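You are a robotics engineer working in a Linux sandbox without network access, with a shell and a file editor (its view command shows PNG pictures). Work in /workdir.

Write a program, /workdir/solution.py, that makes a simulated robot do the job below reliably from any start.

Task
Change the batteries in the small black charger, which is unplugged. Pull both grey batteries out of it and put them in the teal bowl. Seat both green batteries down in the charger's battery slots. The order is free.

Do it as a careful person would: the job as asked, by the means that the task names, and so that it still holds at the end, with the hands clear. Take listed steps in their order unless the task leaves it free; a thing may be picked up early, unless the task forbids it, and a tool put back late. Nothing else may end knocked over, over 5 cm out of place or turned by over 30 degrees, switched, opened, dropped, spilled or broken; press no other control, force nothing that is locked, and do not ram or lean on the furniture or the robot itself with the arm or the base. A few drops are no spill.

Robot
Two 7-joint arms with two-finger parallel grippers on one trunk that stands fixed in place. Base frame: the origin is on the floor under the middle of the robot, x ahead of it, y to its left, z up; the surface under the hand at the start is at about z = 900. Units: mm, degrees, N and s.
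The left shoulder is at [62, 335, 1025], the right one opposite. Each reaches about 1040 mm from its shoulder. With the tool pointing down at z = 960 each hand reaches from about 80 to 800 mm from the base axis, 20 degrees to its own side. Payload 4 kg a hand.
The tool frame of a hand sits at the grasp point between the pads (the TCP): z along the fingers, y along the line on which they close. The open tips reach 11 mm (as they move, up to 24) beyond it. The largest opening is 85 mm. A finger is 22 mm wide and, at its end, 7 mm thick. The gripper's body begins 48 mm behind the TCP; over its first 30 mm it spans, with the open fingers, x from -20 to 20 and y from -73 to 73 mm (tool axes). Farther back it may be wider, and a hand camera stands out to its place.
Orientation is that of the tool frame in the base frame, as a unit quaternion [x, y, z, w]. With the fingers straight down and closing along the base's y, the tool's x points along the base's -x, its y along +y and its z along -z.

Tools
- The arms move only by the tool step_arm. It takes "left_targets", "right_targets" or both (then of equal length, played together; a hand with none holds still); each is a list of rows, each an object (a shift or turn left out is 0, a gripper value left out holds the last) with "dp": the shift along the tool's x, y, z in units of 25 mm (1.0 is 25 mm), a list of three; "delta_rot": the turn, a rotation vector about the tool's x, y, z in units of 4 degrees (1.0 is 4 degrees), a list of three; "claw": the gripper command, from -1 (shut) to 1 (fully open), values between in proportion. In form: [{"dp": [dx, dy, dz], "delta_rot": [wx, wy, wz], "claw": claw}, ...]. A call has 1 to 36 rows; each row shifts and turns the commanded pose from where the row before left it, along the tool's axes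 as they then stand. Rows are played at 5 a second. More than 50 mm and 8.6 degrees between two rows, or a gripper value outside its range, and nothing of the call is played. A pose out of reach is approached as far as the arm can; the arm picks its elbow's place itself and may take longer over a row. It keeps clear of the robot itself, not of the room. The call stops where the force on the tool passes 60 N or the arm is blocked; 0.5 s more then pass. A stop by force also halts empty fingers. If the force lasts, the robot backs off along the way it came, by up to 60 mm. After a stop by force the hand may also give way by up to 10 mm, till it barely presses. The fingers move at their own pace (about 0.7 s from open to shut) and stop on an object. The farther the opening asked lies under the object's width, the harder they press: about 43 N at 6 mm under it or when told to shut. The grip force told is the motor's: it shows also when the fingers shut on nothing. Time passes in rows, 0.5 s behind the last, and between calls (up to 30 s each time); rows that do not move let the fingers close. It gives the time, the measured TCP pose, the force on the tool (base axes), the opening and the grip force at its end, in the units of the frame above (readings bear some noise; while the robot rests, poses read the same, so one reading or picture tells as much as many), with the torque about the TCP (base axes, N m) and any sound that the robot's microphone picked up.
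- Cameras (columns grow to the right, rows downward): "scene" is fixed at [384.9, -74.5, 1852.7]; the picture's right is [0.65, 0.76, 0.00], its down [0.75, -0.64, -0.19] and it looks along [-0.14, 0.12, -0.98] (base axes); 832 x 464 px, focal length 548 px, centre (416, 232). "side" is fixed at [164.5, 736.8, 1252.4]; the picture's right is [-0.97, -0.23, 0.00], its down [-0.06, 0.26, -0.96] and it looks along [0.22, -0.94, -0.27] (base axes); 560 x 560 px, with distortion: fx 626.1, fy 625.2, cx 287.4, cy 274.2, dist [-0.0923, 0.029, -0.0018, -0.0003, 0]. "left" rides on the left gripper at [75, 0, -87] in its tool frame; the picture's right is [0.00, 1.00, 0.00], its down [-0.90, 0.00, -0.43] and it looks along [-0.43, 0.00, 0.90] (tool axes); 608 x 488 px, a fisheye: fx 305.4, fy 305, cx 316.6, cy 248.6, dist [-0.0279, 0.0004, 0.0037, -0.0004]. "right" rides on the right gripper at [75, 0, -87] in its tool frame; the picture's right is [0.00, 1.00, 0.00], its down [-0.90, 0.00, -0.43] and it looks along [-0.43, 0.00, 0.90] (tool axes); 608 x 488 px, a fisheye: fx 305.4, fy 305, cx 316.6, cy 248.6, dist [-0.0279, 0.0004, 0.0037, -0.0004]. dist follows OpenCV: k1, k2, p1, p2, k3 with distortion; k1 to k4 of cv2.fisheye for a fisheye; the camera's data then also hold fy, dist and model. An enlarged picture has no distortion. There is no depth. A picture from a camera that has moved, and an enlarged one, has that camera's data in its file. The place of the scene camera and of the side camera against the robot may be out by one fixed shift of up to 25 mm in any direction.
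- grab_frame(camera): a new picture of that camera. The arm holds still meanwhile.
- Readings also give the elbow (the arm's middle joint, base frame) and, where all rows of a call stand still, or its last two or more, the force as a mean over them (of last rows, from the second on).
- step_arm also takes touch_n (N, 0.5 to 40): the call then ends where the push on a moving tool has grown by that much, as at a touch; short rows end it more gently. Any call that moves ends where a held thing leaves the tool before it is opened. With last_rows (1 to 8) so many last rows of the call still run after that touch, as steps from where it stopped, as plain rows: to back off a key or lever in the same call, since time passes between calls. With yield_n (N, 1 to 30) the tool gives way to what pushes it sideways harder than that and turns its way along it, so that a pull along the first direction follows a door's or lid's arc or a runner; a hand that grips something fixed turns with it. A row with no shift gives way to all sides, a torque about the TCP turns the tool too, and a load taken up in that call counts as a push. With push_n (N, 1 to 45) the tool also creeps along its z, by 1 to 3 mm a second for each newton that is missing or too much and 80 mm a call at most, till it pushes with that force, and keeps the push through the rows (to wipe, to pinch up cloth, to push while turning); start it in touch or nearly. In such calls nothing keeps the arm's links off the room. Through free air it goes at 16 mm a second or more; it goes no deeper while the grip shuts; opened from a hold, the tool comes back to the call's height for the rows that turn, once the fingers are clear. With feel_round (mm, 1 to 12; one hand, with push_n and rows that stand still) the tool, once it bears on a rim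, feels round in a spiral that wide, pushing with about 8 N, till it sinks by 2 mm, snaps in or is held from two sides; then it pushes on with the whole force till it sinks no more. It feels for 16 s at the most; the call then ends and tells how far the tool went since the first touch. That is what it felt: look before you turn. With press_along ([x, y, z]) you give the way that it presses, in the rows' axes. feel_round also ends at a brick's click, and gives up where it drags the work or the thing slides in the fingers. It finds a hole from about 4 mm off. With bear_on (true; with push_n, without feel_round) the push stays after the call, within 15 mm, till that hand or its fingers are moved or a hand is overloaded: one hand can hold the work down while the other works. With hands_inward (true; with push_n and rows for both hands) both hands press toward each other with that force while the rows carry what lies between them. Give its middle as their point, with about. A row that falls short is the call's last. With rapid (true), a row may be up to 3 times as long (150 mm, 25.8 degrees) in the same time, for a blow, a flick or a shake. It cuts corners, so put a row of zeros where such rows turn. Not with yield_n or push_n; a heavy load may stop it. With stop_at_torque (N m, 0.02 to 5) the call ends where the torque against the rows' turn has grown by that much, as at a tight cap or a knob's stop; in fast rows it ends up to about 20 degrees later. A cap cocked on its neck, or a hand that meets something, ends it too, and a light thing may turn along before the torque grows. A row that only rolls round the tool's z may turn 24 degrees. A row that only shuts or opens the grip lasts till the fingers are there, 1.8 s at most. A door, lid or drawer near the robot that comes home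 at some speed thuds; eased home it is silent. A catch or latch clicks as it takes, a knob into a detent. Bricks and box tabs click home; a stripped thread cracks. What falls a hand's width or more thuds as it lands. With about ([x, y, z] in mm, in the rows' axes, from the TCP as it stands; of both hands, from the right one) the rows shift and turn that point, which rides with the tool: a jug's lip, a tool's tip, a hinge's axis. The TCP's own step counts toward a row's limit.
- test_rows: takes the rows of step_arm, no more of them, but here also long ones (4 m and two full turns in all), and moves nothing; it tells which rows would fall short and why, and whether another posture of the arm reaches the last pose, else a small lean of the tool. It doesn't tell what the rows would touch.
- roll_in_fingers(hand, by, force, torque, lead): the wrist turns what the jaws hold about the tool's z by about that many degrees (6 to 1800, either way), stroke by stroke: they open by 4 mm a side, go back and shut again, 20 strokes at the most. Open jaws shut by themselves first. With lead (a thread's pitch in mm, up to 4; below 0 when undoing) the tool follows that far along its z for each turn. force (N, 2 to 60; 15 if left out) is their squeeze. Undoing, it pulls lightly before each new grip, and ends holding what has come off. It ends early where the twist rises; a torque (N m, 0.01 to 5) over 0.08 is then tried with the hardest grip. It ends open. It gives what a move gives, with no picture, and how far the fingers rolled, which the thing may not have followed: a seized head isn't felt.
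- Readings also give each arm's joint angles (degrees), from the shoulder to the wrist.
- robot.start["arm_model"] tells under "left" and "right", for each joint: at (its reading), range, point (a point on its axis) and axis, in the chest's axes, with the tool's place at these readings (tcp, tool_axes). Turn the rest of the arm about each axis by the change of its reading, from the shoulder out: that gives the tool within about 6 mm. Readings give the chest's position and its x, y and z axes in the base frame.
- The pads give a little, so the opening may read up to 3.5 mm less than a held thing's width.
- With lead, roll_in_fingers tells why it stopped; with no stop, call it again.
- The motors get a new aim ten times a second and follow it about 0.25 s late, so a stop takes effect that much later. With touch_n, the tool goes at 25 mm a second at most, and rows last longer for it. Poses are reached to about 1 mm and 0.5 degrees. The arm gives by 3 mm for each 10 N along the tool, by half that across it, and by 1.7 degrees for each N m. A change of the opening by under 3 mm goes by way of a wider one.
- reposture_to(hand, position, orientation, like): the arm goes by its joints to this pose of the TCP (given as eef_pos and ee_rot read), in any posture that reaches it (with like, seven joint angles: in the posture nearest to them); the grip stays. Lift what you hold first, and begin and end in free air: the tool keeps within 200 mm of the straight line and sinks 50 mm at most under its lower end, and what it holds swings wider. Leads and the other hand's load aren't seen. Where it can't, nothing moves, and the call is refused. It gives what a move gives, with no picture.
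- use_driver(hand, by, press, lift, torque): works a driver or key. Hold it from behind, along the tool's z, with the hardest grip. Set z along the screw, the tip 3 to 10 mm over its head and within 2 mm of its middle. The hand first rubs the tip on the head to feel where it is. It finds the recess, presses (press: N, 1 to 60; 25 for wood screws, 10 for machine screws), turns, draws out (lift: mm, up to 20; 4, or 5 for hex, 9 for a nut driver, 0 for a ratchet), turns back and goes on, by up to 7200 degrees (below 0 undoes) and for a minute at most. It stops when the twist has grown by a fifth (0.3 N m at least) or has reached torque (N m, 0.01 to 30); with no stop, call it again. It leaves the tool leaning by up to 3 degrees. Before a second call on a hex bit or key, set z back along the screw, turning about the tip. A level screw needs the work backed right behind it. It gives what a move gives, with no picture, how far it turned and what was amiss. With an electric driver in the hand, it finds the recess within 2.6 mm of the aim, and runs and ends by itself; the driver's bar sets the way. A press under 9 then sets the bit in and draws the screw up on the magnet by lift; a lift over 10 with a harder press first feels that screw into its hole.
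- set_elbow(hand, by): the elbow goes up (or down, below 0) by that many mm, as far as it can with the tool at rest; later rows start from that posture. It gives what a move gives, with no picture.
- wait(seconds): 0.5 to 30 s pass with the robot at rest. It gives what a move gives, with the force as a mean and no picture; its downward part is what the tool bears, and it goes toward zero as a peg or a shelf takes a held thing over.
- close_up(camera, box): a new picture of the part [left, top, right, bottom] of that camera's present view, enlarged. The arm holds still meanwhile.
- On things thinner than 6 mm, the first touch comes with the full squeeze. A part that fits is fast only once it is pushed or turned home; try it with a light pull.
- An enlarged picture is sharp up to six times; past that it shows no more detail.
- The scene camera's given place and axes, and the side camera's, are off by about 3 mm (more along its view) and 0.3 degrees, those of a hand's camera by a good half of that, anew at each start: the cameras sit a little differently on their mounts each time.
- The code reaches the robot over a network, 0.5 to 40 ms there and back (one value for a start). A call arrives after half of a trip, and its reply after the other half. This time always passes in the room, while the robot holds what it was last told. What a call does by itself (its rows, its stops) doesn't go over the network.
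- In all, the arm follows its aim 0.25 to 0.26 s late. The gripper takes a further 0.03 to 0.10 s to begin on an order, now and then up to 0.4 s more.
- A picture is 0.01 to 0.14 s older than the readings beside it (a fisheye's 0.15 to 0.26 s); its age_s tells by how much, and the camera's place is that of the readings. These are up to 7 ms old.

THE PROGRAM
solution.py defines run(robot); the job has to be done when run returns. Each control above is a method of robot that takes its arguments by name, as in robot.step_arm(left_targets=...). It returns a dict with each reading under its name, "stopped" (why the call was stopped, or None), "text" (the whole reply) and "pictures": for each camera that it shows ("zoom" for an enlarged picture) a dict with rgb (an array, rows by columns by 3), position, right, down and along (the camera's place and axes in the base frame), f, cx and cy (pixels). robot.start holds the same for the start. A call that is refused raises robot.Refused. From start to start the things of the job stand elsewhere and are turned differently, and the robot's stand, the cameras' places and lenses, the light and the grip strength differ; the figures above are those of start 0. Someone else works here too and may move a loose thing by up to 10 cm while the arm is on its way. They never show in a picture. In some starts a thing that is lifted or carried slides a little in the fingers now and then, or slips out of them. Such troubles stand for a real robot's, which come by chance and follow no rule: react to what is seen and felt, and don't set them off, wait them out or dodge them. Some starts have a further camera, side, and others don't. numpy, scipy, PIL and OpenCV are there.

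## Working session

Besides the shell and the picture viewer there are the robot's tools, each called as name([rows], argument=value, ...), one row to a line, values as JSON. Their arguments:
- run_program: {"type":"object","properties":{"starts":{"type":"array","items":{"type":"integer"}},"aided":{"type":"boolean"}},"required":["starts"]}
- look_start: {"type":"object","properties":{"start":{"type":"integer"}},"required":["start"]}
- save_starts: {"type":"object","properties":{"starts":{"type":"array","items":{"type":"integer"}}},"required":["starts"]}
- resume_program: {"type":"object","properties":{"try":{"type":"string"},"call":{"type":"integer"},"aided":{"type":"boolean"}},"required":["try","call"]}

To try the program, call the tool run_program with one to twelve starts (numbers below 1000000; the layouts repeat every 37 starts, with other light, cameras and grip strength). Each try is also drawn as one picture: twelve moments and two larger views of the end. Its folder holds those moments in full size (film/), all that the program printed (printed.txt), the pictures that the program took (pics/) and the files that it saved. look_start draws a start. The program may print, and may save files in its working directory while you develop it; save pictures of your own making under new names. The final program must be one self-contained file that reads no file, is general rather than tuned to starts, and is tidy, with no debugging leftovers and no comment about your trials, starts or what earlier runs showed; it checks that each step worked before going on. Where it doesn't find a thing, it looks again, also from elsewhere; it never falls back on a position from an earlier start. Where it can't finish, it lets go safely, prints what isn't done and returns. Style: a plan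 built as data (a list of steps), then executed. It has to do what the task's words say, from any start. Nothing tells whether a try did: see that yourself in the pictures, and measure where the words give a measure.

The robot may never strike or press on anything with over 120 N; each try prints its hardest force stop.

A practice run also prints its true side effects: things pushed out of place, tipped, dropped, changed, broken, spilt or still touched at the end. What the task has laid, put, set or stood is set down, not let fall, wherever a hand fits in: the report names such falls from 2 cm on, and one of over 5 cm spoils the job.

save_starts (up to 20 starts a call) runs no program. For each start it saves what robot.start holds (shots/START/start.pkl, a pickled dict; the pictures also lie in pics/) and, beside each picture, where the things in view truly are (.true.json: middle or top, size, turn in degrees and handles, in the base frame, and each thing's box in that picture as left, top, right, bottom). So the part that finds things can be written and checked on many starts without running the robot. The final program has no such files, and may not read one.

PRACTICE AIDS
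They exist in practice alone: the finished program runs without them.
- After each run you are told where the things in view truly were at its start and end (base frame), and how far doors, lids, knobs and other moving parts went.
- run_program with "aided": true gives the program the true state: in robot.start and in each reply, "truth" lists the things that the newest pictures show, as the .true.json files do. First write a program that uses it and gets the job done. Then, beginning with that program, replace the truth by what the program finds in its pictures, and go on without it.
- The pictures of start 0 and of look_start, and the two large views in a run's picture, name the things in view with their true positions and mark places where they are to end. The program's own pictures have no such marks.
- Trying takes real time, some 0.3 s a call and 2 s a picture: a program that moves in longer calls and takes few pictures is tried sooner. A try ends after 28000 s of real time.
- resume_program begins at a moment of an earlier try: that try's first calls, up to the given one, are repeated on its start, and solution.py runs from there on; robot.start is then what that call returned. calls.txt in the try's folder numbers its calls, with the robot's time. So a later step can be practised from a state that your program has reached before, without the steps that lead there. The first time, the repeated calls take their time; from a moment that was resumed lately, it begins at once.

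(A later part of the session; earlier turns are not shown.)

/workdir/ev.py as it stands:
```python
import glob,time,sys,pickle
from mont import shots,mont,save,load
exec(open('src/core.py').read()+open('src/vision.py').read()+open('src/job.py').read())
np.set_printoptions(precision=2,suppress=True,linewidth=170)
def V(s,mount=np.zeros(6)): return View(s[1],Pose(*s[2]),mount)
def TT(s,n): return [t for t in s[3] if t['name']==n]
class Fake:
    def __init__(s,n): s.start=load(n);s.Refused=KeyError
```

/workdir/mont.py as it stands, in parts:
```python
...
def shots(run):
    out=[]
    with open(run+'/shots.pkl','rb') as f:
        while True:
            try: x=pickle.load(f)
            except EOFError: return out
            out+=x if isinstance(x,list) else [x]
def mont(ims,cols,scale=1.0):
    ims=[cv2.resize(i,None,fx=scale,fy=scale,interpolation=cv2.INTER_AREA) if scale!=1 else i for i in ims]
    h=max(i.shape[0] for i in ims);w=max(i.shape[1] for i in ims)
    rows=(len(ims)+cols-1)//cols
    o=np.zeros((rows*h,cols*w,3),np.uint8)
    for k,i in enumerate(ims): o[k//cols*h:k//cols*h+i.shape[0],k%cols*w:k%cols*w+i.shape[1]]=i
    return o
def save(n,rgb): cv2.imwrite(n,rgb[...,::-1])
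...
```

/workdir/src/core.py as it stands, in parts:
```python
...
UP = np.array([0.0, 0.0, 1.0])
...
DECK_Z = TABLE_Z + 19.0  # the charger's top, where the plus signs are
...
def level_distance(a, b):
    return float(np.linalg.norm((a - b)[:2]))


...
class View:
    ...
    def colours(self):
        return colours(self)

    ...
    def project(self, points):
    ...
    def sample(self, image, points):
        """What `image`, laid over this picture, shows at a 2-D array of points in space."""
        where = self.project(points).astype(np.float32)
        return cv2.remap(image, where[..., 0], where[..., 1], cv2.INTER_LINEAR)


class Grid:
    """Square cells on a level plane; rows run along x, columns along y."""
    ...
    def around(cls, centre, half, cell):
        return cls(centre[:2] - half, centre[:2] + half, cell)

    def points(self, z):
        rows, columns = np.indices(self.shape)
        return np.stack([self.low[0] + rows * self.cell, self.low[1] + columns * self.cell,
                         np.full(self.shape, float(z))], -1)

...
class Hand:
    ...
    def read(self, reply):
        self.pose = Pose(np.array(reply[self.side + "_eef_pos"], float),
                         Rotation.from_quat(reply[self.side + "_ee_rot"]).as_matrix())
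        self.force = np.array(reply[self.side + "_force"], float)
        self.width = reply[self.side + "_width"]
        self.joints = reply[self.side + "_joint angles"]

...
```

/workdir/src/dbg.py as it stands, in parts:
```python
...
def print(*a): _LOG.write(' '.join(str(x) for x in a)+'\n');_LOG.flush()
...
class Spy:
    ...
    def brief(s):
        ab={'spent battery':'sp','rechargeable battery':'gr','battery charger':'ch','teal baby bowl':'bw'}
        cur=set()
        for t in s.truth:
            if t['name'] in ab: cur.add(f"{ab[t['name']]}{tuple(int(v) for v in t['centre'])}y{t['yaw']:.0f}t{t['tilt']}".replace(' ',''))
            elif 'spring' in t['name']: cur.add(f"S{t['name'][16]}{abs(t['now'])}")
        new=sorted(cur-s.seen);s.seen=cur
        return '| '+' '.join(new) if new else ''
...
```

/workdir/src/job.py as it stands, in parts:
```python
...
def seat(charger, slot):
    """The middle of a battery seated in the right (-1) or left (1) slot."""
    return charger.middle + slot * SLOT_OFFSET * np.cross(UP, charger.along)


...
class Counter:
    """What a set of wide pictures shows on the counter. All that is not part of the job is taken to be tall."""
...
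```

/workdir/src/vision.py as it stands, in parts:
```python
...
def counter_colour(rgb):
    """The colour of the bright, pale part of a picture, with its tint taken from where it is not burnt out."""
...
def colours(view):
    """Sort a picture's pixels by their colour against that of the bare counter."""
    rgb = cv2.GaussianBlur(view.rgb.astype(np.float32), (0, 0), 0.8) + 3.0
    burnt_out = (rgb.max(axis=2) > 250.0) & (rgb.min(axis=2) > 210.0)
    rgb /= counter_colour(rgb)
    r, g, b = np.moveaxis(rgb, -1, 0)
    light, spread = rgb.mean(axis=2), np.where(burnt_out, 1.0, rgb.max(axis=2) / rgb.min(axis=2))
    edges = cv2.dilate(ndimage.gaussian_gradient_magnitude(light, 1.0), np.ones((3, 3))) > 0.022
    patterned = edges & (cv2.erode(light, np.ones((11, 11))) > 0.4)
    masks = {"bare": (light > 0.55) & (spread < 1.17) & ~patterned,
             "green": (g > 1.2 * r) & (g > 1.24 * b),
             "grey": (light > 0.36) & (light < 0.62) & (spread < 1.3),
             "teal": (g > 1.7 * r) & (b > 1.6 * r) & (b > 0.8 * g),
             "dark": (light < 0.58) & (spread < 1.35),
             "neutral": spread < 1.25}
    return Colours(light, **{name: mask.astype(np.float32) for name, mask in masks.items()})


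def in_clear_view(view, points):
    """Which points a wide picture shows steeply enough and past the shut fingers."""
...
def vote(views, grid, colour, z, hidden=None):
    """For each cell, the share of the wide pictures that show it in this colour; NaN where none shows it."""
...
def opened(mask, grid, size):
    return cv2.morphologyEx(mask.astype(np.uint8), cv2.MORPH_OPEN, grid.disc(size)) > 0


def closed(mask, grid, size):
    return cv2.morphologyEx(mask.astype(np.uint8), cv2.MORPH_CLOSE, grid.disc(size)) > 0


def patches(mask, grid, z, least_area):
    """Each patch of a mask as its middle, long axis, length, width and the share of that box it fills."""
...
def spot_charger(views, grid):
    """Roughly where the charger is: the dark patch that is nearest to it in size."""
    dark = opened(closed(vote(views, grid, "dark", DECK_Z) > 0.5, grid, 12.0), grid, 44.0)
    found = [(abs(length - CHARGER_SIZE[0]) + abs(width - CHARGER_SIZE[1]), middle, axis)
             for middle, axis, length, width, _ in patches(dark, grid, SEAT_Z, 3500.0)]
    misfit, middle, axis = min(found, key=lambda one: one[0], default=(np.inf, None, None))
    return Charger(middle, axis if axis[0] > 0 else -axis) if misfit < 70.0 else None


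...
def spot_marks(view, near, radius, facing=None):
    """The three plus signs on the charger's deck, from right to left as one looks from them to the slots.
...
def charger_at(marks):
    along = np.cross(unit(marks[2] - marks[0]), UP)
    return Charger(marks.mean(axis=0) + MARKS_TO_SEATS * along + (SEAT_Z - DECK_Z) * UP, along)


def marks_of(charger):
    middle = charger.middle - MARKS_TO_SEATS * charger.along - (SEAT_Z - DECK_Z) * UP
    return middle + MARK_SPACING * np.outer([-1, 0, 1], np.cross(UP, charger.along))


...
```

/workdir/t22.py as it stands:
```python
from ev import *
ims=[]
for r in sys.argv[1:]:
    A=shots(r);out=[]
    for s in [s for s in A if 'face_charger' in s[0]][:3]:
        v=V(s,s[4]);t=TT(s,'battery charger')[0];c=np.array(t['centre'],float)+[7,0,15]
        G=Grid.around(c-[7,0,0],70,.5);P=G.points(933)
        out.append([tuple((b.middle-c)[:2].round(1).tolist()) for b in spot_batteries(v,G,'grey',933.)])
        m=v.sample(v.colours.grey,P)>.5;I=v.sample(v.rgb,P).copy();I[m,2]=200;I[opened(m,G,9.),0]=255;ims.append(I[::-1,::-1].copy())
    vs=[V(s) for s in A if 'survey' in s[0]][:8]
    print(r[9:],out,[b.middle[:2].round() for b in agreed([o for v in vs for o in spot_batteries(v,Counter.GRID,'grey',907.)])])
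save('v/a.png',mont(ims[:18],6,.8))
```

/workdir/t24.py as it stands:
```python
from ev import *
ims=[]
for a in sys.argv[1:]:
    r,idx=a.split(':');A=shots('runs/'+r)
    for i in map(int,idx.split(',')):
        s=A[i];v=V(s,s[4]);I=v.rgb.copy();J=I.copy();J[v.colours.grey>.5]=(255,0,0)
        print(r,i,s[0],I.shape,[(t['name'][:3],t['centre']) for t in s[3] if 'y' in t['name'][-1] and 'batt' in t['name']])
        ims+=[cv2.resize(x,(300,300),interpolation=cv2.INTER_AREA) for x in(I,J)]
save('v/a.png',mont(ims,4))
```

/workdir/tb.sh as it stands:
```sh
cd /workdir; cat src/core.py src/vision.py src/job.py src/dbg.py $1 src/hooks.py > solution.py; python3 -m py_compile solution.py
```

View /workdir/v/a.png

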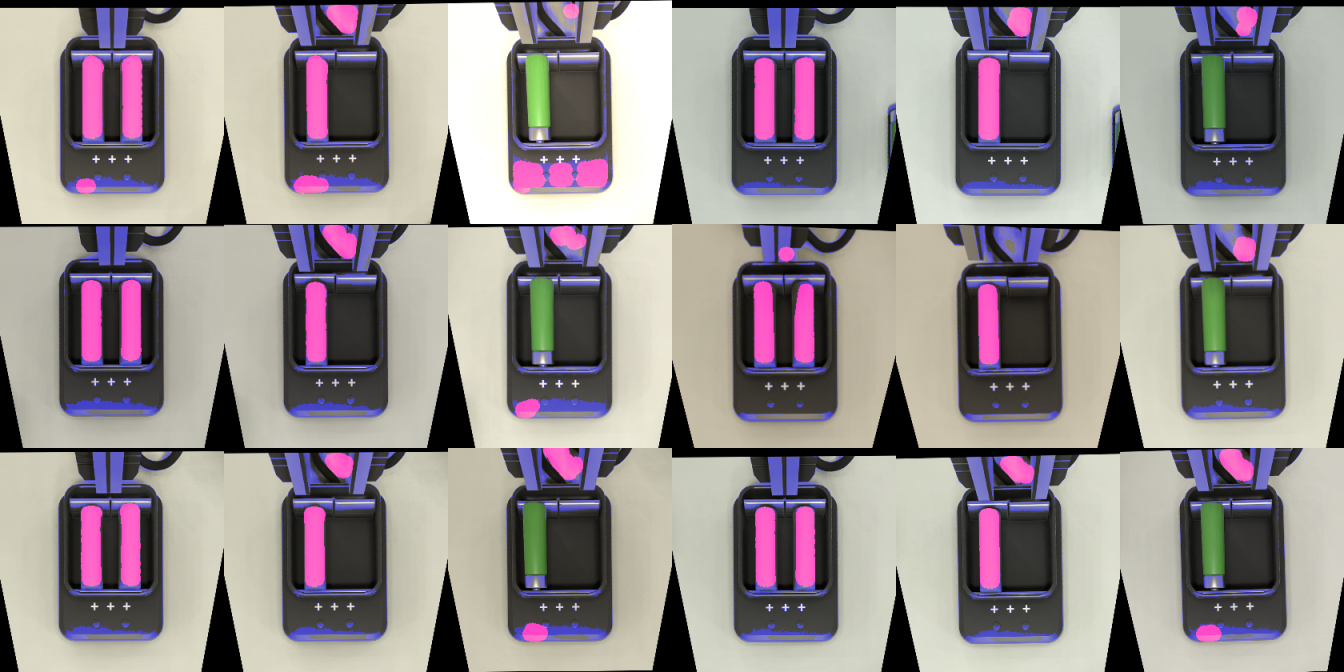

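```bash
cd /workdir; sed -i "s/if 'y' in t\['name'\]\[-1\] and 'batt' in t\['name'\]/if t['name'].endswith(' battery')/" t24.py; python3 t24.py 026_start93:37,38,39,72
```

```text
026_start93 37 find_battery_see_battery_right (608, 608, 3) [('spe', [465.0, -6.0, 907.0]), ('spe', [563.0, -115.0, 911.0]), ('rec', [332.0, 271.0, 907.0]), ('rec', [477.0, 182.0, 907.0])]
026_start93 38 find_battery_see_battery_right (608, 608, 3) [('spe', [465.0, -6.0, 907.0]), ('spe', [563.0, -115.0, 911.0]), ('rec', [332.0, 271.0, 907.0]), ('rec', [477.0, 182.0, 907.0])]
026_start93 39 find_battery_see_battery_right (608, 608, 3) [('spe', [465.0, -6.0, 907.0]), ('spe', [563.0, -115.0, 911.0]), ('rec', [332.0, 271.0, 907.0]), ('rec', [477.0, 182.0, 907.0])]
026_start93 72 find_battery_see_battery_right (608, 608, 3) [('spe', [465.0, -6.0, 907.0]), ('spe', [563.0, -115.0, 911.0]), ('rec', [583.0, 17.0, 931.0]), ('rec', [582.0, 42.0, 931.0])]
```

View /workdir/v/a.png

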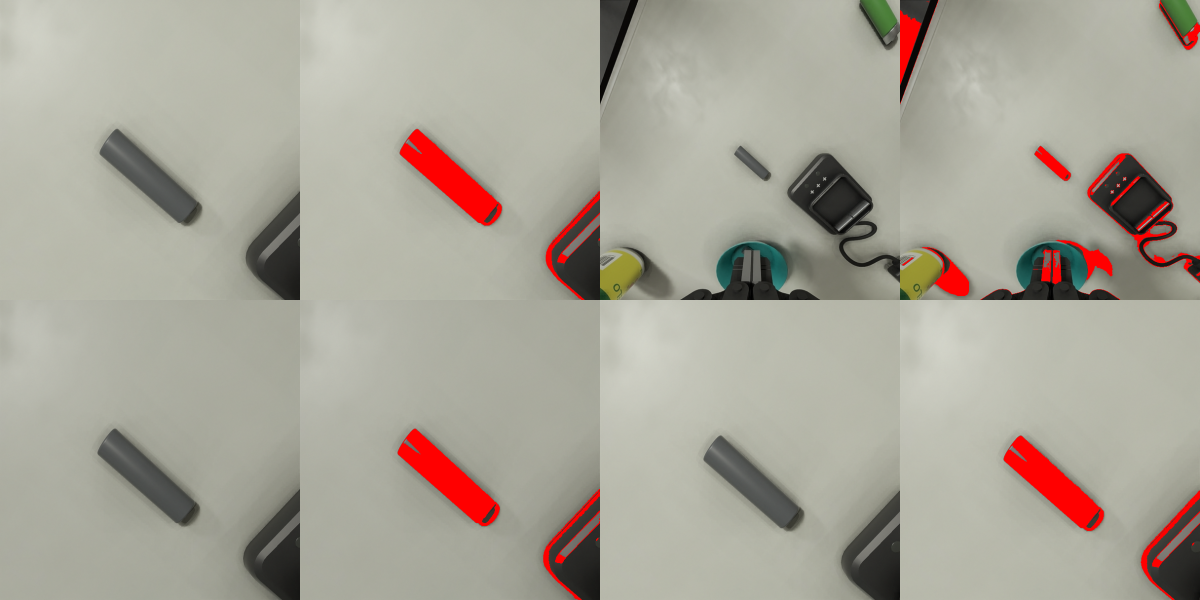

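```bash
cd /workdir; f=runs/026_start93/log.txt; grep -n -B14 "#288 " $f | cut -c1-260 | sed 's/\.0\([],]\)/\1/g'; echo; sed -n 154,158p $f | cut -c1-200; echo; f=runs/026_start96/log.txt; grep -E "FAULT|> survey|> see_battery|> choose_grip|> clear|limit at|^see|^seat|^pull|^gett" $f | cut -c1-250 | sed 's/\.0\([],]\)/\1/g' | head -40
```

```text
377-  #278 t486.3 l n7 [340.2, 110, 1129] yaw0.1 lean[-0.2 -8.1] F[0.3, 0.3, -0.1] w0.0 J[61, 0, 19, 137]   
378-  shot 89 take_stock survey
379-> survey (([546.76, 27.8, 931],[0.13, -0.99, -0]),[566, -126, 904],(green,[599.9, 44.74, 907],[-1, -0.06, 0]),(green,[603.56, 18.72, 907],[-1, -0.03, 0]),(grey,[465.96, -4.82, 907],[-1, 0.02, 0]),(grey,[870.86, 569.67, 907],[0
380-  #280 t501.8 l n36 [543.3, -27.9, 1017.6] yaw-96.8 lean[-0.  -0.6] F[-0.3, -0.1, 0.4] w0.0 J[58, 49, 61, -98]   
381-  #281 t503.1 l n4 [554.9, -36.5, 1012.3] yaw-82.1 lean[-0.1 -0.1] F[-0.2, 0.4, -0.2] w0.0 J[55, 52, 61, -114]   
382-  shot 90 take_stock clear_charger
383-> see_charger ([546.76, 27.8, 931],[0.13, -0.99, -0])
384-> choose_grip Way(28.6,left,[591.1  44.4 953.1],y1,(26.00,14.00,None))
385-  #283 t511.4 l n36 [588.6, 46.7, 991] yaw9.0 lean[-5.9  0. ] F[-0.7, 0.9, -1] w26.4 J[29, 40, 9, 150]   
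386-  #284 t512.6 l n3 [589.9, 48.4, 990.6] yaw1.5 lean[-6.1 -0.1] F[0.5, -1.1, -0.1] w26.4 J[28, 40, 7, 157]   
387-  shot 91 take see_battery
388-> see_battery (green,[582.54, 41.76, 931],[-1, -0.02, 0])
389-  #286 t515.1 l n9 [590.8, 45.7, 957.3] yaw1.5 lean[-6.1 -0.1] F[-0.8, -0.6, 0.9] w26.4 J[28, 41, 7, 157] TOUCH  | Sr1.3 ch(577,29,916)y-89t0 gr(583,41,931)y-89t45 gr(584,17,931)y-89t16
390-  #287 t516.7 l n4 [591.1, 45.1, 961.1] yaw1.5 lean[-6.2 -0.2] F[-1.1, 0.5, 5.7] w0.1 J[28, 41, 7, 157]   | Sl1.4 ch(577,30,916)y-89t0 gr(584,18,931)y-89t16 gr(584,42,931)y-89t46
391:  #288 t517.8 l n5 [591.4, 46.7, 964.3] yaw1.5 lean[-6.1 -0.1] F[-0.1, -0.2, 2] w0.1 J[28, 41, 6, 157] stopped in row 3 (left hand): the held thing left the tool; the comman  

> greys_in_bowl 1.07
> count_greys 1
  #121 t207.0 r n15 [263.5, -420.2, 1149.9] yaw-50.1 lean[ 0.3 -0.2] F[0.1, 0.1, 0.3] w0.0 J[-22, -12, 1, 154]   
  #122 t211.9 l n23 [875.7, 604.1, 1070.9] yaw50.0 lean[ 12.1 -38.8] F[-6.1, -1.9, -1.7] w0.6 J[-10, 57, 40, 159] stopped in row 20 (left hand): the force on the tool passed its limit   
see both grey batteries in the bowl: the left hand did not arrive (stopped in row 20 (left hand): the force on the tool passed its limit at 81 N (the readings are from after the stop); the commanded p

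> survey (([581.29, -21.82, 931],[1, 0.04, -0]),[430, -78, 904],(green,[334.53, 272.97, 907],[1, 0.01, -0]),(green,[307.97, -141.72, 907],[1, -0.02, -0]),(grey,[869.66, 573.99, 907],[-0.04, 1, 0]))
FAULT drop in put_in_bowl 1 row 5 of 10
pull the first grey battery out and put it in the bowl: the right hand did not arrive (the held thing left the tool)
> survey (([585.01, -20.2, 931],[1, 0, -0]),[428, -80, 904],(green,[308.26, -141, 907],[1, 0, 0]),(green,[334.32, 272.68, 907],[1, 0.01, -0]),(grey,[868.61, 569.49, 907],[0.02, 1, 0]))
> clear_charger {-1: None, 1: 'grey'}
see both grey batteries in the bowl: the left hand did not arrive (stopped in row 14 (left hand): the arm was blocked (hand on something outside); the commanded pose is now the measured one)
see both grey batteries in the bowl: the left hand did not arrive (stopped in row 2 (left hand): the held thing left the tool; the commanded pose is now the measured one)
see both grey batteries in the bowl: the left hand did not arrive (out of reach)
see both grey batteries in the bowl: the left hand did not arrive (out of reach)
> see_battery (green,[307.15, -141.1, 907],[1, -0.01, -0])
> choose_grip Way(0,right,[ 299.1 -141.   927.5],y180,(26.00,14.00,([8, 0, 20.47],0.00)))
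> see_battery (green,[307.44, -140.67, 907],[1, -0.01, -0])
FAULT drop in lay_in 1 row 8 of 29
seat a green battery in the left slot: the right hand did not arrive (the held thing left the tool)
> survey (([585.17, -19.06, 931],[1, 0.01, -0]),[430, -76, 904],(green,[335.79, 272.66, 907],[1, -0.02, -0]),(grey,[533.08, -80.97, 907],[-0.99, 0.16, 0]))
> clear_charger {-1: None, 1: None}
> see_battery (green,[335.34, 273.66, 907],[1, 0, 0])
> choose_grip Way(0,left,[327.3 273.7 927.5],y180,(26.00,14.00,([8, 0, 20.47],0.00)))
> see_battery (green,[335.23, 273.76, 907],[1, 0.02, -0])
seat a green battery in the right slot: no loose green battery is to be seen
> survey (([227.13, 580.69, 931],[1, 0.04, -0]),[430, -76, 904],(green,[614.39, -29.63, 907],[0.99, -0.13, -0]),(green,[597.32, -9.38, 907],[-1, 0.03, 0]),(grey,[532.8, -81.08, 907],[-0.99, 0.11, 0]),(grey,[864.55, 572.73, 9
> clear_charger {-1: None, 1: 'seated'}
seat a green battery in the right slot: the left hand did not arrive (out of reach)
seat a green battery in the right slot: the left hand did not arrive (out of reach)
seat a green battery in the right slot: the left hand did not arrive (out of reach)
see both green batteries in the middle of their slots: a green battery is not seated
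see both green batteries in the middle of their slots: a green battery is not seated
see both green batteries in the middle of their slots: a green battery is not seated
see both green batteries in the middle of their slots: a green battery is not seated
see both grey batteries still in the bowl: the left hand did not arrive (out of reach)
see both grey batteries still in the bowl: the left hand did not arrive (out of reach)
see both grey batteries still in the bowl: the left hand did not arrive (out of reach)
see both grey batteries still in the bowl: the left hand did not arrive (out of reach)
> see_battery (grey,[531.48, -79.08, 907],[-0.98, 0.2, 0])
> choose_grip Way(61.7,left,[517.4 -78.6 928.7],y168,(26.00,14.00,([7.73, 0, 24.7],15.00)))
> see_battery None
see both grey batteries in the bowl: the grey battery has moved
> see_battery None
> see_battery (grey,[778.62, 580.3, 907],[-1, -0.08, 0])
> see_battery None
```

```bash
cd /workdir; cat > t25.py <<'EOF'
from ev import *
import ev
def spot(view,grid,z,var):
    P=grid.points(z);c=view.colours
    L=view.sample(c.light,P);N=view.sample(c.dark,P)>.5;G=view.sample(c.grey,P)>.5
    m={'grey':lambda:opened(G,grid,9.),'greyc':lambda:opened(closed(G,grid,4.),grid,9.),'dark':lambda:opened(closed(N,grid,4.),grid,8.),
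       'dark9':lambda:opened(closed(N,grid,4.),grid,10.),
       'd52':lambda:opened(closed(N&(L<.52),grid,6.),grid,8.),'fill':lambda:opened(ndimage.binary_fill_holes(G),grid,9.)}[var]()
    out=[]
    for middle,axis,length,width,fill in patches(m,grid,z,300.):
        sight=(view.position-middle)/(view.position[2]-z)
        ok=-7<length-50<7+14*abs(sight@axis) and 10<width<14*np.hypot(1,sight@np.cross(UP,axis))+7 and fill>.85
        out.append((middle,axis,length,width,fill,ok))
    return out
VAR=['grey','greyc','dark','dark9','d52','fill']
for r in sys.argv[1:]:
    A=shots(r);truth=None;res={}
    for i,s in enumerate(A):
        T=[t for t in TT(s,'spent battery') if t['centre'][2]<909]
        if not T or not('survey' in s[0] or 'see_battery' in s[0]): continue
        c=np.array(T[0]['centre'],float);v=V(s,s[4]);wide='survey' in s[0]
        if wide and not in_clear_view(v,c[None,None])[0,0]: continue
        px=v.project(c)
        if not wide and not(60<px[0]<548 and 60<px[1]<548): continue
        key=(wide,tuple(c[:2].round(-1)))
        if len(res.get(key,[]))>=16: continue
        row=[]
        for var in VAR:
            f=[x for x in spot(v,Grid.around(c,80,2. if wide else .5),907.,var) if level_distance(x[0],c)<12]
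            row.append((f[0][5],level_distance(f[0][0],c),f[0][2],f[0][3]) if f else (0,np.nan,np.nan,np.nan))
        res.setdefault(key,[]).append(row)
    for k,x in res.items():
        x=np.array(x,float);print(r[9:],k[0],[int(a) for a in k[1]],len(x),' | '.join(f"{VAR[j]} {int(x[:,j,0].sum())} e{np.nanmean(x[:,j,1]):.1f} {np.nanmean(x[:,j,2]):.0f}x{np.nanmean(x[:,j,3]):.0f}" for j in range(len(VAR))),flush=True)
EOF
python3 -W ignore t25.py runs/026_start93 runs/026_start94 runs/026_start96
```

```text
start93 True [460, -10] 16 grey 16 e2.3 51x14 | greyc 16 e2.6 52x15 | dark 15 e2.8 50x14 | dark9 15 e2.8 50x14 | d52 6 e6.0 44x12 | fill 16 e2.6 51x15
start93 False [460, -10] 16 grey 1 e5.5 39x13 | greyc 15 e3.7 53x13 | dark 16 e3.3 54x13 | dark9 16 e3.5 53x13 | d52 16 e3.9 51x13 | fill 12 e7.1 46x13
start94 True [510, 50] 16 grey 16 e2.2 50x14 | greyc 16 e2.9 51x15 | dark 16 e3.1 50x15 | dark9 16 e3.1 50x15 | d52 13 e4.1 48x13 | fill 16 e2.8 51x15
start94 False [510, 50] 16 grey 5 e3.7 41x13 | greyc 15 e2.3 52x13 | dark 16 e1.7 54x13 | dark9 16 e1.8 53x13 | d52 16 e1.9 52x13 | fill 16 e3.5 50x13
start96 True [530, -80] 16 grey 7 e3.6 45x13 | greyc 7 e3.4 44x14 | dark 5 e5.1 49x16 | dark9 5 e5.1 49x16 | d52 4 e4.4 46x13 | fill 3 e3.2 45x15
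start96 False [530, -80] 6 grey 2 e4.4 40x12 | greyc 1 e3.1 47x14 | dark 0 enan nanxnan | dark9 0 enan nanxnan | d52 0 enan nanxnan | fill 0 e10.3 100x62
```

```bash
cd /workdir; cat > t26.py <<'EOF'
from ev import *
ims=[]
for r in sys.argv[1:]:
    A=shots(r);S=[s for s in A if 'survey' in s[0]]
    for k in range(0,min(len(S)-7,40),8):
        vs=[V(s) for s in S[k:k+8]];G=Counter.GRID
        T=[t for s in S[k:k+8] for t in TT(s,'battery charger')];c=np.array(T[-1]['centre'],float)
        ch=spot_charger(vs,G);print(r[9:],k,c[:2],ch and (ch.middle[:2].round(),ch.along[:2]))
        g=Grid.around(c,100,2.)
        d=np.nan_to_num(vote(vs,g,'dark',DECK_Z));gr=np.nan_to_num(vote(vs,g,'green',DECK_Z))
        I=np.dstack([d,gr,opened(closed(d+gr>.5,g,12.),g,44.)*.6])*255
        ims.append(cv2.resize(I.astype(np.uint8)[::-1,::-1].copy(),None,fx=2,fy=2,interpolation=cv2.INTER_NEAREST))
save('v/a.png',mont(ims,5))
EOF
python3 t26.py runs/026_start93 runs/026_start94 runs/026_start96
```

```text
start93 0 [580.  30.] (array([582.,  30.]), array([1.  , 0.06]))
start93 8 [580.  28.] (array([583.,  28.]), array([1.  , 0.08]))
start93 16 [579.  31.] (array([582.,  27.]), array([ 1. , -0.1]))
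start93 24 [576.  29.] (array([547.,  28.]), array([ 0.01, -1.  ]))
start93 32 [577.  30.] (array([242.,  42.]), array([0.1 , 0.99]))
start94 0 [630.  30.] (array([634.,  31.]), array([ 1.  , -0.02]))
start94 8 [630.  30.] (array([629.,  33.]), array([1.  , 0.05]))
start94 16 [630.  33.] (array([628.,  34.]), array([1.  , 0.07]))
start94 24 [630.  33.] (array([632.,  34.]), array([ 1.  , -0.01]))
start94 32 [627.  32.] (array([595.,  34.]), array([0.05, 1.  ]))
start96 0 [580. -20.] (array([581., -22.]), array([1.  , 0.04]))
start96 8 [580. -20.] (array([580., -22.]), array([1.  , 0.04]))
start96 16 [579. -19.] (array([579., -22.]), array([1.  , 0.07]))
start96 24 [579. -19.] (array([552., -24.]), array([ 0.51, -0.86]))
start96 32 [579. -19.] (array([ 208., -286.]), array([0.01, 1.  ]))
```

View /workdir/v/a.png

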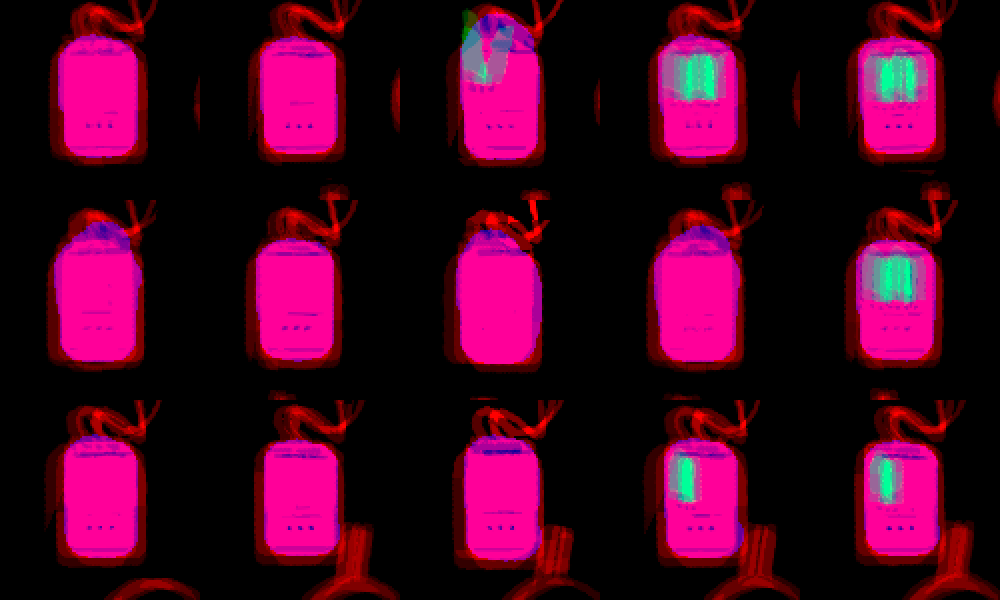

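```bash
cd /workdir; grep -n "shot .*see_battery" -A1 runs/026_start96/log.txt | grep -v '^--' | paste - - | cut -c1-140 | tail -14; cat > t27.py <<'EOF'
from ev import *
ims=[]
r,idx=sys.argv[1].split(':');A=shots('runs/'+r);c=np.array(eval(sys.argv[2]),float)
for i in map(int,idx.split(',')):
    s=A[i];v=V(s,s[4]);G=Grid.around(c,50,.4);P=G.points(907)
    I=v.sample(v.rgb,P)[::-1,::-1].copy();L=v.sample(v.colours.light,P)[::-1,::-1]
    J=cv2.applyColorMap((np.clip(L,0,1)*255).astype(np.uint8),cv2.COLORMAP_TURBO)[...,::-1]
    ims+=[I,J.copy()]
save('v/a.png',mont(ims,4))
EOF
python3 t27.py 026_start96:$(grep "shot .*see_battery" runs/026_start96/log.txt | tail -9 | head -2 | awk '{print $2}' | paste -sd,),$(grep "shot .*see_battery" runs/026_start96/log.txt | tail -2 | awk '{print $2}' | paste -sd,) "[533,-79,907]"
```

```text
374:  shot 94 find_battery see_battery	375-> see_battery (green,[586.13, -5.06, 907.0],[-1.0, -0.01, 0.0])
378:  shot 95 take see_battery	379-> see_battery (green,[598.18, -9.66, 907.0],[-1.0, -0.0, 0.0])
383:  shot 96 find_battery see_battery	384-> see_battery (green,[586.02, -6.18, 907.0],[-1.0, -0.01, 0.0])
387:  shot 97 take see_battery	388-> see_battery (green,[598.45, -9.34, 907.0],[-1.0, 0.01, 0.0])
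473:  shot 114 find_battery see_battery	474-> see_battery None
476:  shot 115 find_battery see_battery	477-> see_battery (green,[585.73, -5.45, 907.0],[-1.0, -0.02, 0.0])
479:  shot 116 find_battery see_battery	480-> see_battery (green,[586.62, -5.44, 907.0],[-1.0, -0.01, 0.0])
484:  shot 117 take see_battery	485-> see_battery (green,[597.73, -3.96, 907.0],[-1.0, -0.02, 0.0])
489:  shot 118 find_battery see_battery	490-> see_battery (green,[586.15, -5.53, 907.0],[-1.0, -0.01, 0.0])
493:  shot 119 take see_battery	494-> see_battery None
498:  shot 120 find_battery see_battery	499-> see_battery (green,[581.26, -6.86, 907.0],[-1.0, -0.01, 0.0])
502:  shot 121 take see_battery	503-> see_battery (green,[598.65, -3.68, 907.0],[-1.0, -0.01, 0.0])
507:  shot 122 find_battery see_battery	508-> see_battery (green,[587.97, -6.0, 907.0],[-1.0, -0.01, 0.0])
511:  shot 123 take see_battery	512-> see_battery (green,[597.73, -9.27, 907.0],[-1.0, 0.01, 0.0])
```

View /workdir/v/a.png

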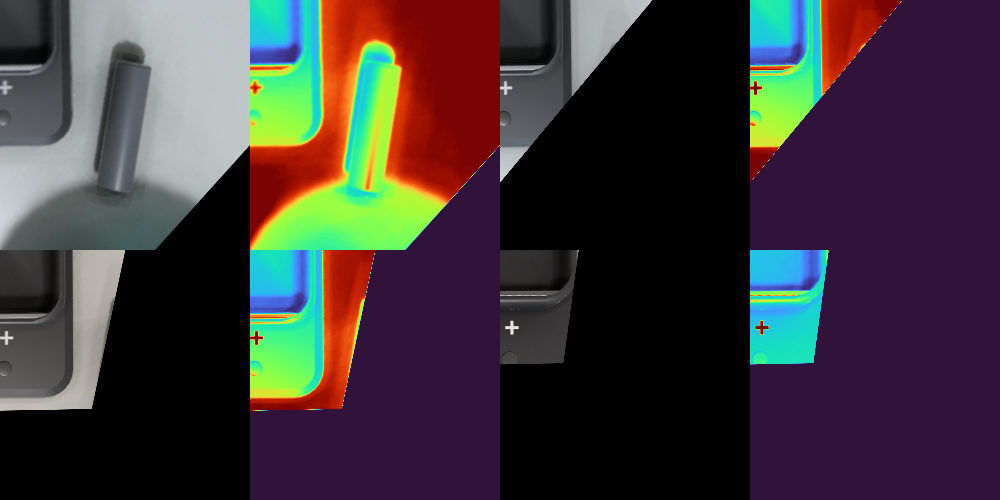

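```bash
cd /workdir; cat > t28.py <<'EOF'
from ev import *
ims=[]
for r in sys.argv[1:]:
    A=shots(r);n={True:0,False:0}
    for i,s in enumerate(A):
        T=[t for t in TT(s,'spent battery') if t['centre'][2]<909]
        if not T or not('survey' in s[0] or 'see_battery' in s[0]): continue
        c=np.array(T[0]['centre'],float);v=V(s,s[4]);wide='survey' in s[0]
        if wide and not in_clear_view(v,c[None,None])[0,0]: continue
        px=v.project(c)
        if not wide and not(120<px[0]<488 and 120<px[1]<488): continue
        n[wide]+=1
        if n[wide] not in((2,6) if wide else (1,2,5,6)): continue
        rgb=cv2.GaussianBlur(v.rgb.astype(np.float32),(0,0),.8)+3;rgb/=counter_colour(rgb)
        P=Grid.around(c,45,.6).points(907);S=cv2.GaussianBlur(v.sample(rgb,P),(0,0),1.5)[::-1,::-1]
        blue=S[...,2]/S[...,:2].mean(-1)
        I=v.sample(v.rgb,P)[::-1,::-1].copy()
        J=cv2.applyColorMap((np.clip((blue-.9)/.3,0,1)*255).astype(np.uint8),cv2.COLORMAP_TURBO)[...,::-1]
        print(r[9:],i,s[0][-16:],S[70:80,70:80].mean((0,1)),round(float(blue[70:80,70:80].mean()),3))
        ims+=[I,J.copy()]
save('v/a.png',mont(ims,8))
EOF
python3 -W ignore t28.py runs/026_start93 runs/026_start94 runs/026_start96
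```

```text
start93 16 ock_survey_right [0.49 0.5  0.53] 1.061
start93 22 tock_survey_left [0.48 0.49 0.52] 1.065
start93 37 ee_battery_right [0.49 0.5  0.52] 1.062
start93 38 ee_battery_right [0.5  0.51 0.54] 1.066
start93 73 ee_battery_right [0.5  0.51 0.54] 1.064
start93 74 ee_battery_right [0.48 0.49 0.52] 1.061
start94 17 ock_survey_right [0.5  0.5  0.52] 1.045
start94 23 tock_survey_left [0.51 0.52 0.54] 1.044
start94 36 see_battery_left [0.5  0.51 0.53] 1.047
start94 37 see_battery_left [0.5  0.51 0.53] 1.044
start94 58 ee_battery_right [0.43 0.43 0.44] 1.037
start94 85 see_battery_left [0.5  0.5  0.53] 1.045
start96 17 ock_survey_right [0.49 0.51 0.54] 1.082
start96 23 tock_survey_left [0.44 0.45 0.48] 1.078
start96 67 see_battery_left [0.49 0.51 0.54] 1.08
start96 68 see_battery_left [0.28 0.29 0.31] 1.086
start96 78 see_battery_left [0.3  0.3  0.32] 1.056
start96 115 see_battery_left [0.5  0.51 0.54] 1.073
```

View /workdir/v/a.png

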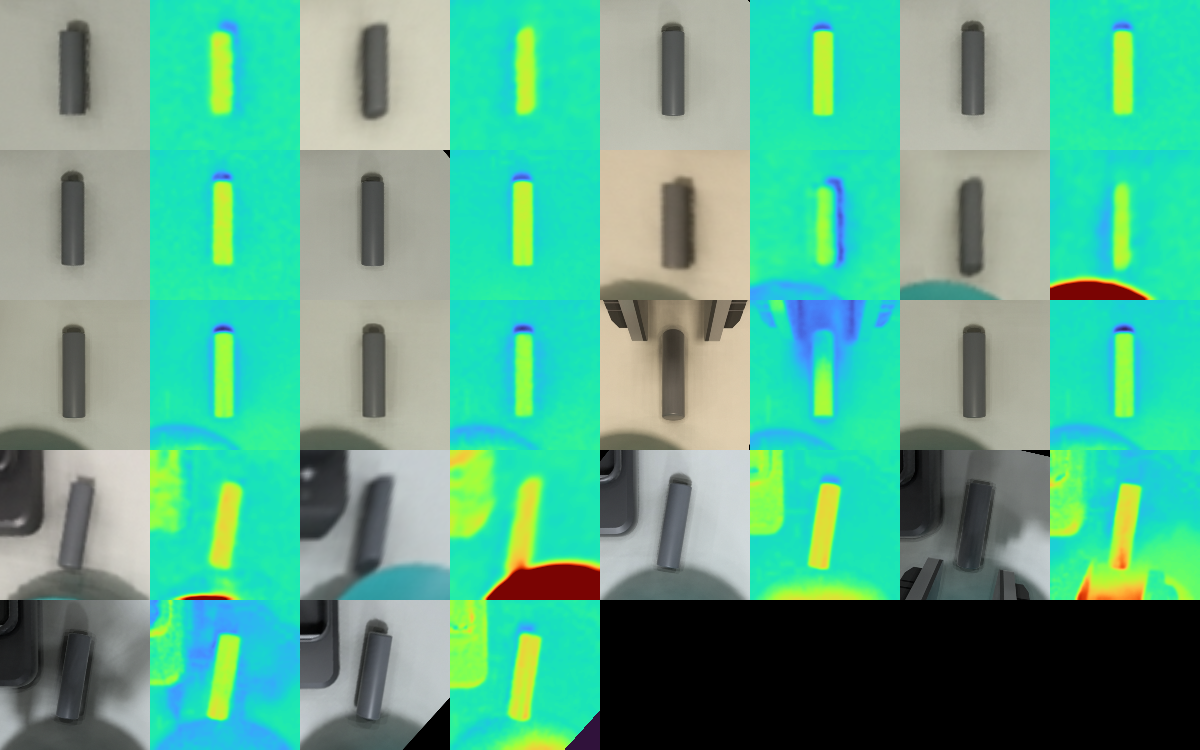

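```bash
cd /workdir; cat > t29.py <<'EOF'
from ev import *
out=[]
for r in sys.argv[1:]:
    A=shots(r)
    for side in('left','right'):
        S=[s for s in A[:20] if ('find_charger' in s[0] or 'survey' in s[0]) and s[0].endswith(side)]
        first=[s for s in A if 'face_charger' in s[0]][:1]
        if not first: continue
        s0=first[0];v0=V(s0,s0[4]);m=None
        ch=spot_charger([V(s) for s in A[:8]],Grid((400,-150),(750,200),2.))
        m=spot_marks(v0,marks_of(ch)[1],32.,ch.along)
        if m is None: continue
        ch=charger_at(m)
        for s in S[2:3]+([s0] if s0[0].endswith(side) else []):
            v=V(s,s[4]);rgb=cv2.GaussianBlur(v.rgb.astype(np.float32),(0,0),.8)+3;rgb/=counter_colour(rgb)
            b=cv2.GaussianBlur(rgb,(0,0),1.2);blue=b[...,2]/b[...,:2].mean(-1)
            P=seat(ch,1)+UP*6+np.linspace(-18,18,19)[:,None,None]*ch.along+np.linspace(-2,2,3)[None,:,None]*np.cross(UP,ch.along)
            Q=ch.middle*[1,1,0]+[-110,0,900]+np.linspace(-18,18,19)[:,None,None]*ch.along+np.linspace(-9,9,9)[None,:,None]*np.cross(UP,ch.along)
            x=v.sample(blue,P);L=v.sample(v.colours.light,P)
            out.append((x.mean(),x.std(),L.min(),L.max()))
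out=np.array(out);print(len(out));print(np.percentile(out,[0,5,25,50,75,95,100],axis=0).round(3).tolist())
EOF
python3 -W ignore t29.py runs/025_* runs/024_* runs/021_* runs/020_*
```

```text
90
[[1.024, 0.002, 0.35, 0.448], [1.038, 0.002, 0.407, 0.487], [1.051, 0.003, 0.452, 0.506], [1.058, 0.004, 0.471, 0.521], [1.066, 0.004, 0.484, 0.532], [1.075, 0.006, 0.505, 0.547], [1.077, 0.022, 0.518, 0.575]]
```

```bash
cd /workdir; python3 - <<'EOF'
p='src/vision.py';s=open(p).read()
def rep(a,b):
    global s
    assert s.count(a)==1,(s.count(a),a)
    s=s.replace(a,b)
rep('''             "grey": (light > 0.36) & (light < 0.62) & (spread < 1.3),
''','''             "grey": (light > 0.36) & (light < 0.75) & (spread < 1.18) & bluish,
''')
rep('''    masks = {"bare"''','''    bluish = cv2.GaussianBlur(2.0 * b / (r + g), (0, 0), 1.2) > 1.02
    masks = {"bare"''')
rep('''    dark = opened(closed(vote(views, grid, "dark", DECK_Z) > 0.5, grid, 12.0), grid, 44.0)
''','''    dark = vote(views, grid, "dark", DECK_Z) + vote(views, grid, "green", DECK_Z) > 0.5
    dark = opened(closed(dark, grid, 12.0), grid, 44.0)
''')
rep('''the dark patch that is nearest to it in size.''','''the dark patch, green batteries and all, that is nearest to it in size.''')
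open(p,'w').write(s)
EOF
sed -i "s/^VAR=.*/VAR=['grey','greyc','fill']/" t25.py; python3 -W ignore t25.py runs/026_start93 runs/026_start94 runs/026_start96; python3 t26.py runs/026_start93 runs/026_start94 runs/026_start96 | cut -c1-90 | awk 'NR%5==4||NR%5==0'; python3 -W ignore t22.py runs/021_start5* runs/021_start7* runs/020_start4[367]
```

```text
start93 True [460, -10] 16 grey 14 e2.7 47x12 | greyc 14 e2.7 47x12 | fill 14 e2.7 47x12
start93 False [460, -10] 16 grey 15 e1.5 48x12 | greyc 15 e1.4 48x12 | fill 15 e1.4 48x12
start94 True [510, 50] 16 grey 2 e1.9 45x11 | greyc 2 e1.9 45x11 | fill 2 e1.9 45x11
start94 False [510, 50] 16 grey 10 e1.8 47x11 | greyc 10 e2.1 46x11 | fill 10 e1.8 47x11
start96 True [530, -80] 16 grey 10 e2.8 47x13 | greyc 11 e2.7 47x13 | fill 10 e2.8 47x13
start96 False [530, -80] 6 grey 2 e3.8 43x12 | greyc 2 e3.6 46x13 | fill 2 e4.4 45x12
start93 24 [576.  29.] (array([578.,  30.]), array([1.  , 0.08]))
start93 32 [577.  30.] (array([580.,  31.]), array([1.  , 0.09]))
start94 24 [630.  33.] (array([632.,  34.]), array([ 1.  , -0.01]))
start94 32 [627.  32.] (array([626.,  35.]), array([1.  , 0.04]))
start96 24 [579. -19.] (array([578., -21.]), array([1.  , 0.06]))
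start96 32 [579. -19.] (array([578., -21.]), array([1.  , 0.07]))
start50 [[(0.1, 12.0), (0.9, -13.2)], [(1.0, 11.7)], []] [array([606.,  44.]), array([608.,  10.])]
start54 [[(1.1, 12.6), (2.1, -12.2)], [(1.3, 12.2)], []] [array([567.,  12.])]
start55 [[], [], []] [array([654.,  17.]), array([655.,  43.])]
start58 [[(2.4, -11.9), (1.5, 12.7)], [(1.1, 13.1)], []] []
start70 [[(0.9, 12.2)], [(-1.0, 12.0)], []] []
start71 [[(-1.2, 11.8), (-0.6, -13.1)], [(-1.4, 11.3)], []] [array([658., -44.]), array([658., -20.])]
start74 [[(3.1, -13.1), (3.1, 11.8)], [(0.9, 12.0)], []] [array([607.,  10.]), array([607.,  34.])]
start43 [[(1.0, -12.2), (1.7, 12.8)], [(0.3, 12.3)], []] [array([658.,  33.])]
start46 [[(0.7, -13.3), (0.6, 11.9)], [(0.7, 11.9), (1.7, -13.3)], [(1.2, 12.1)]] [array([547.,  35.]), array([568.,  28.])]
start47 [[(0.4, 12.9), (2.9, -12.0)], [(1.7, 12.4)], []] []
```

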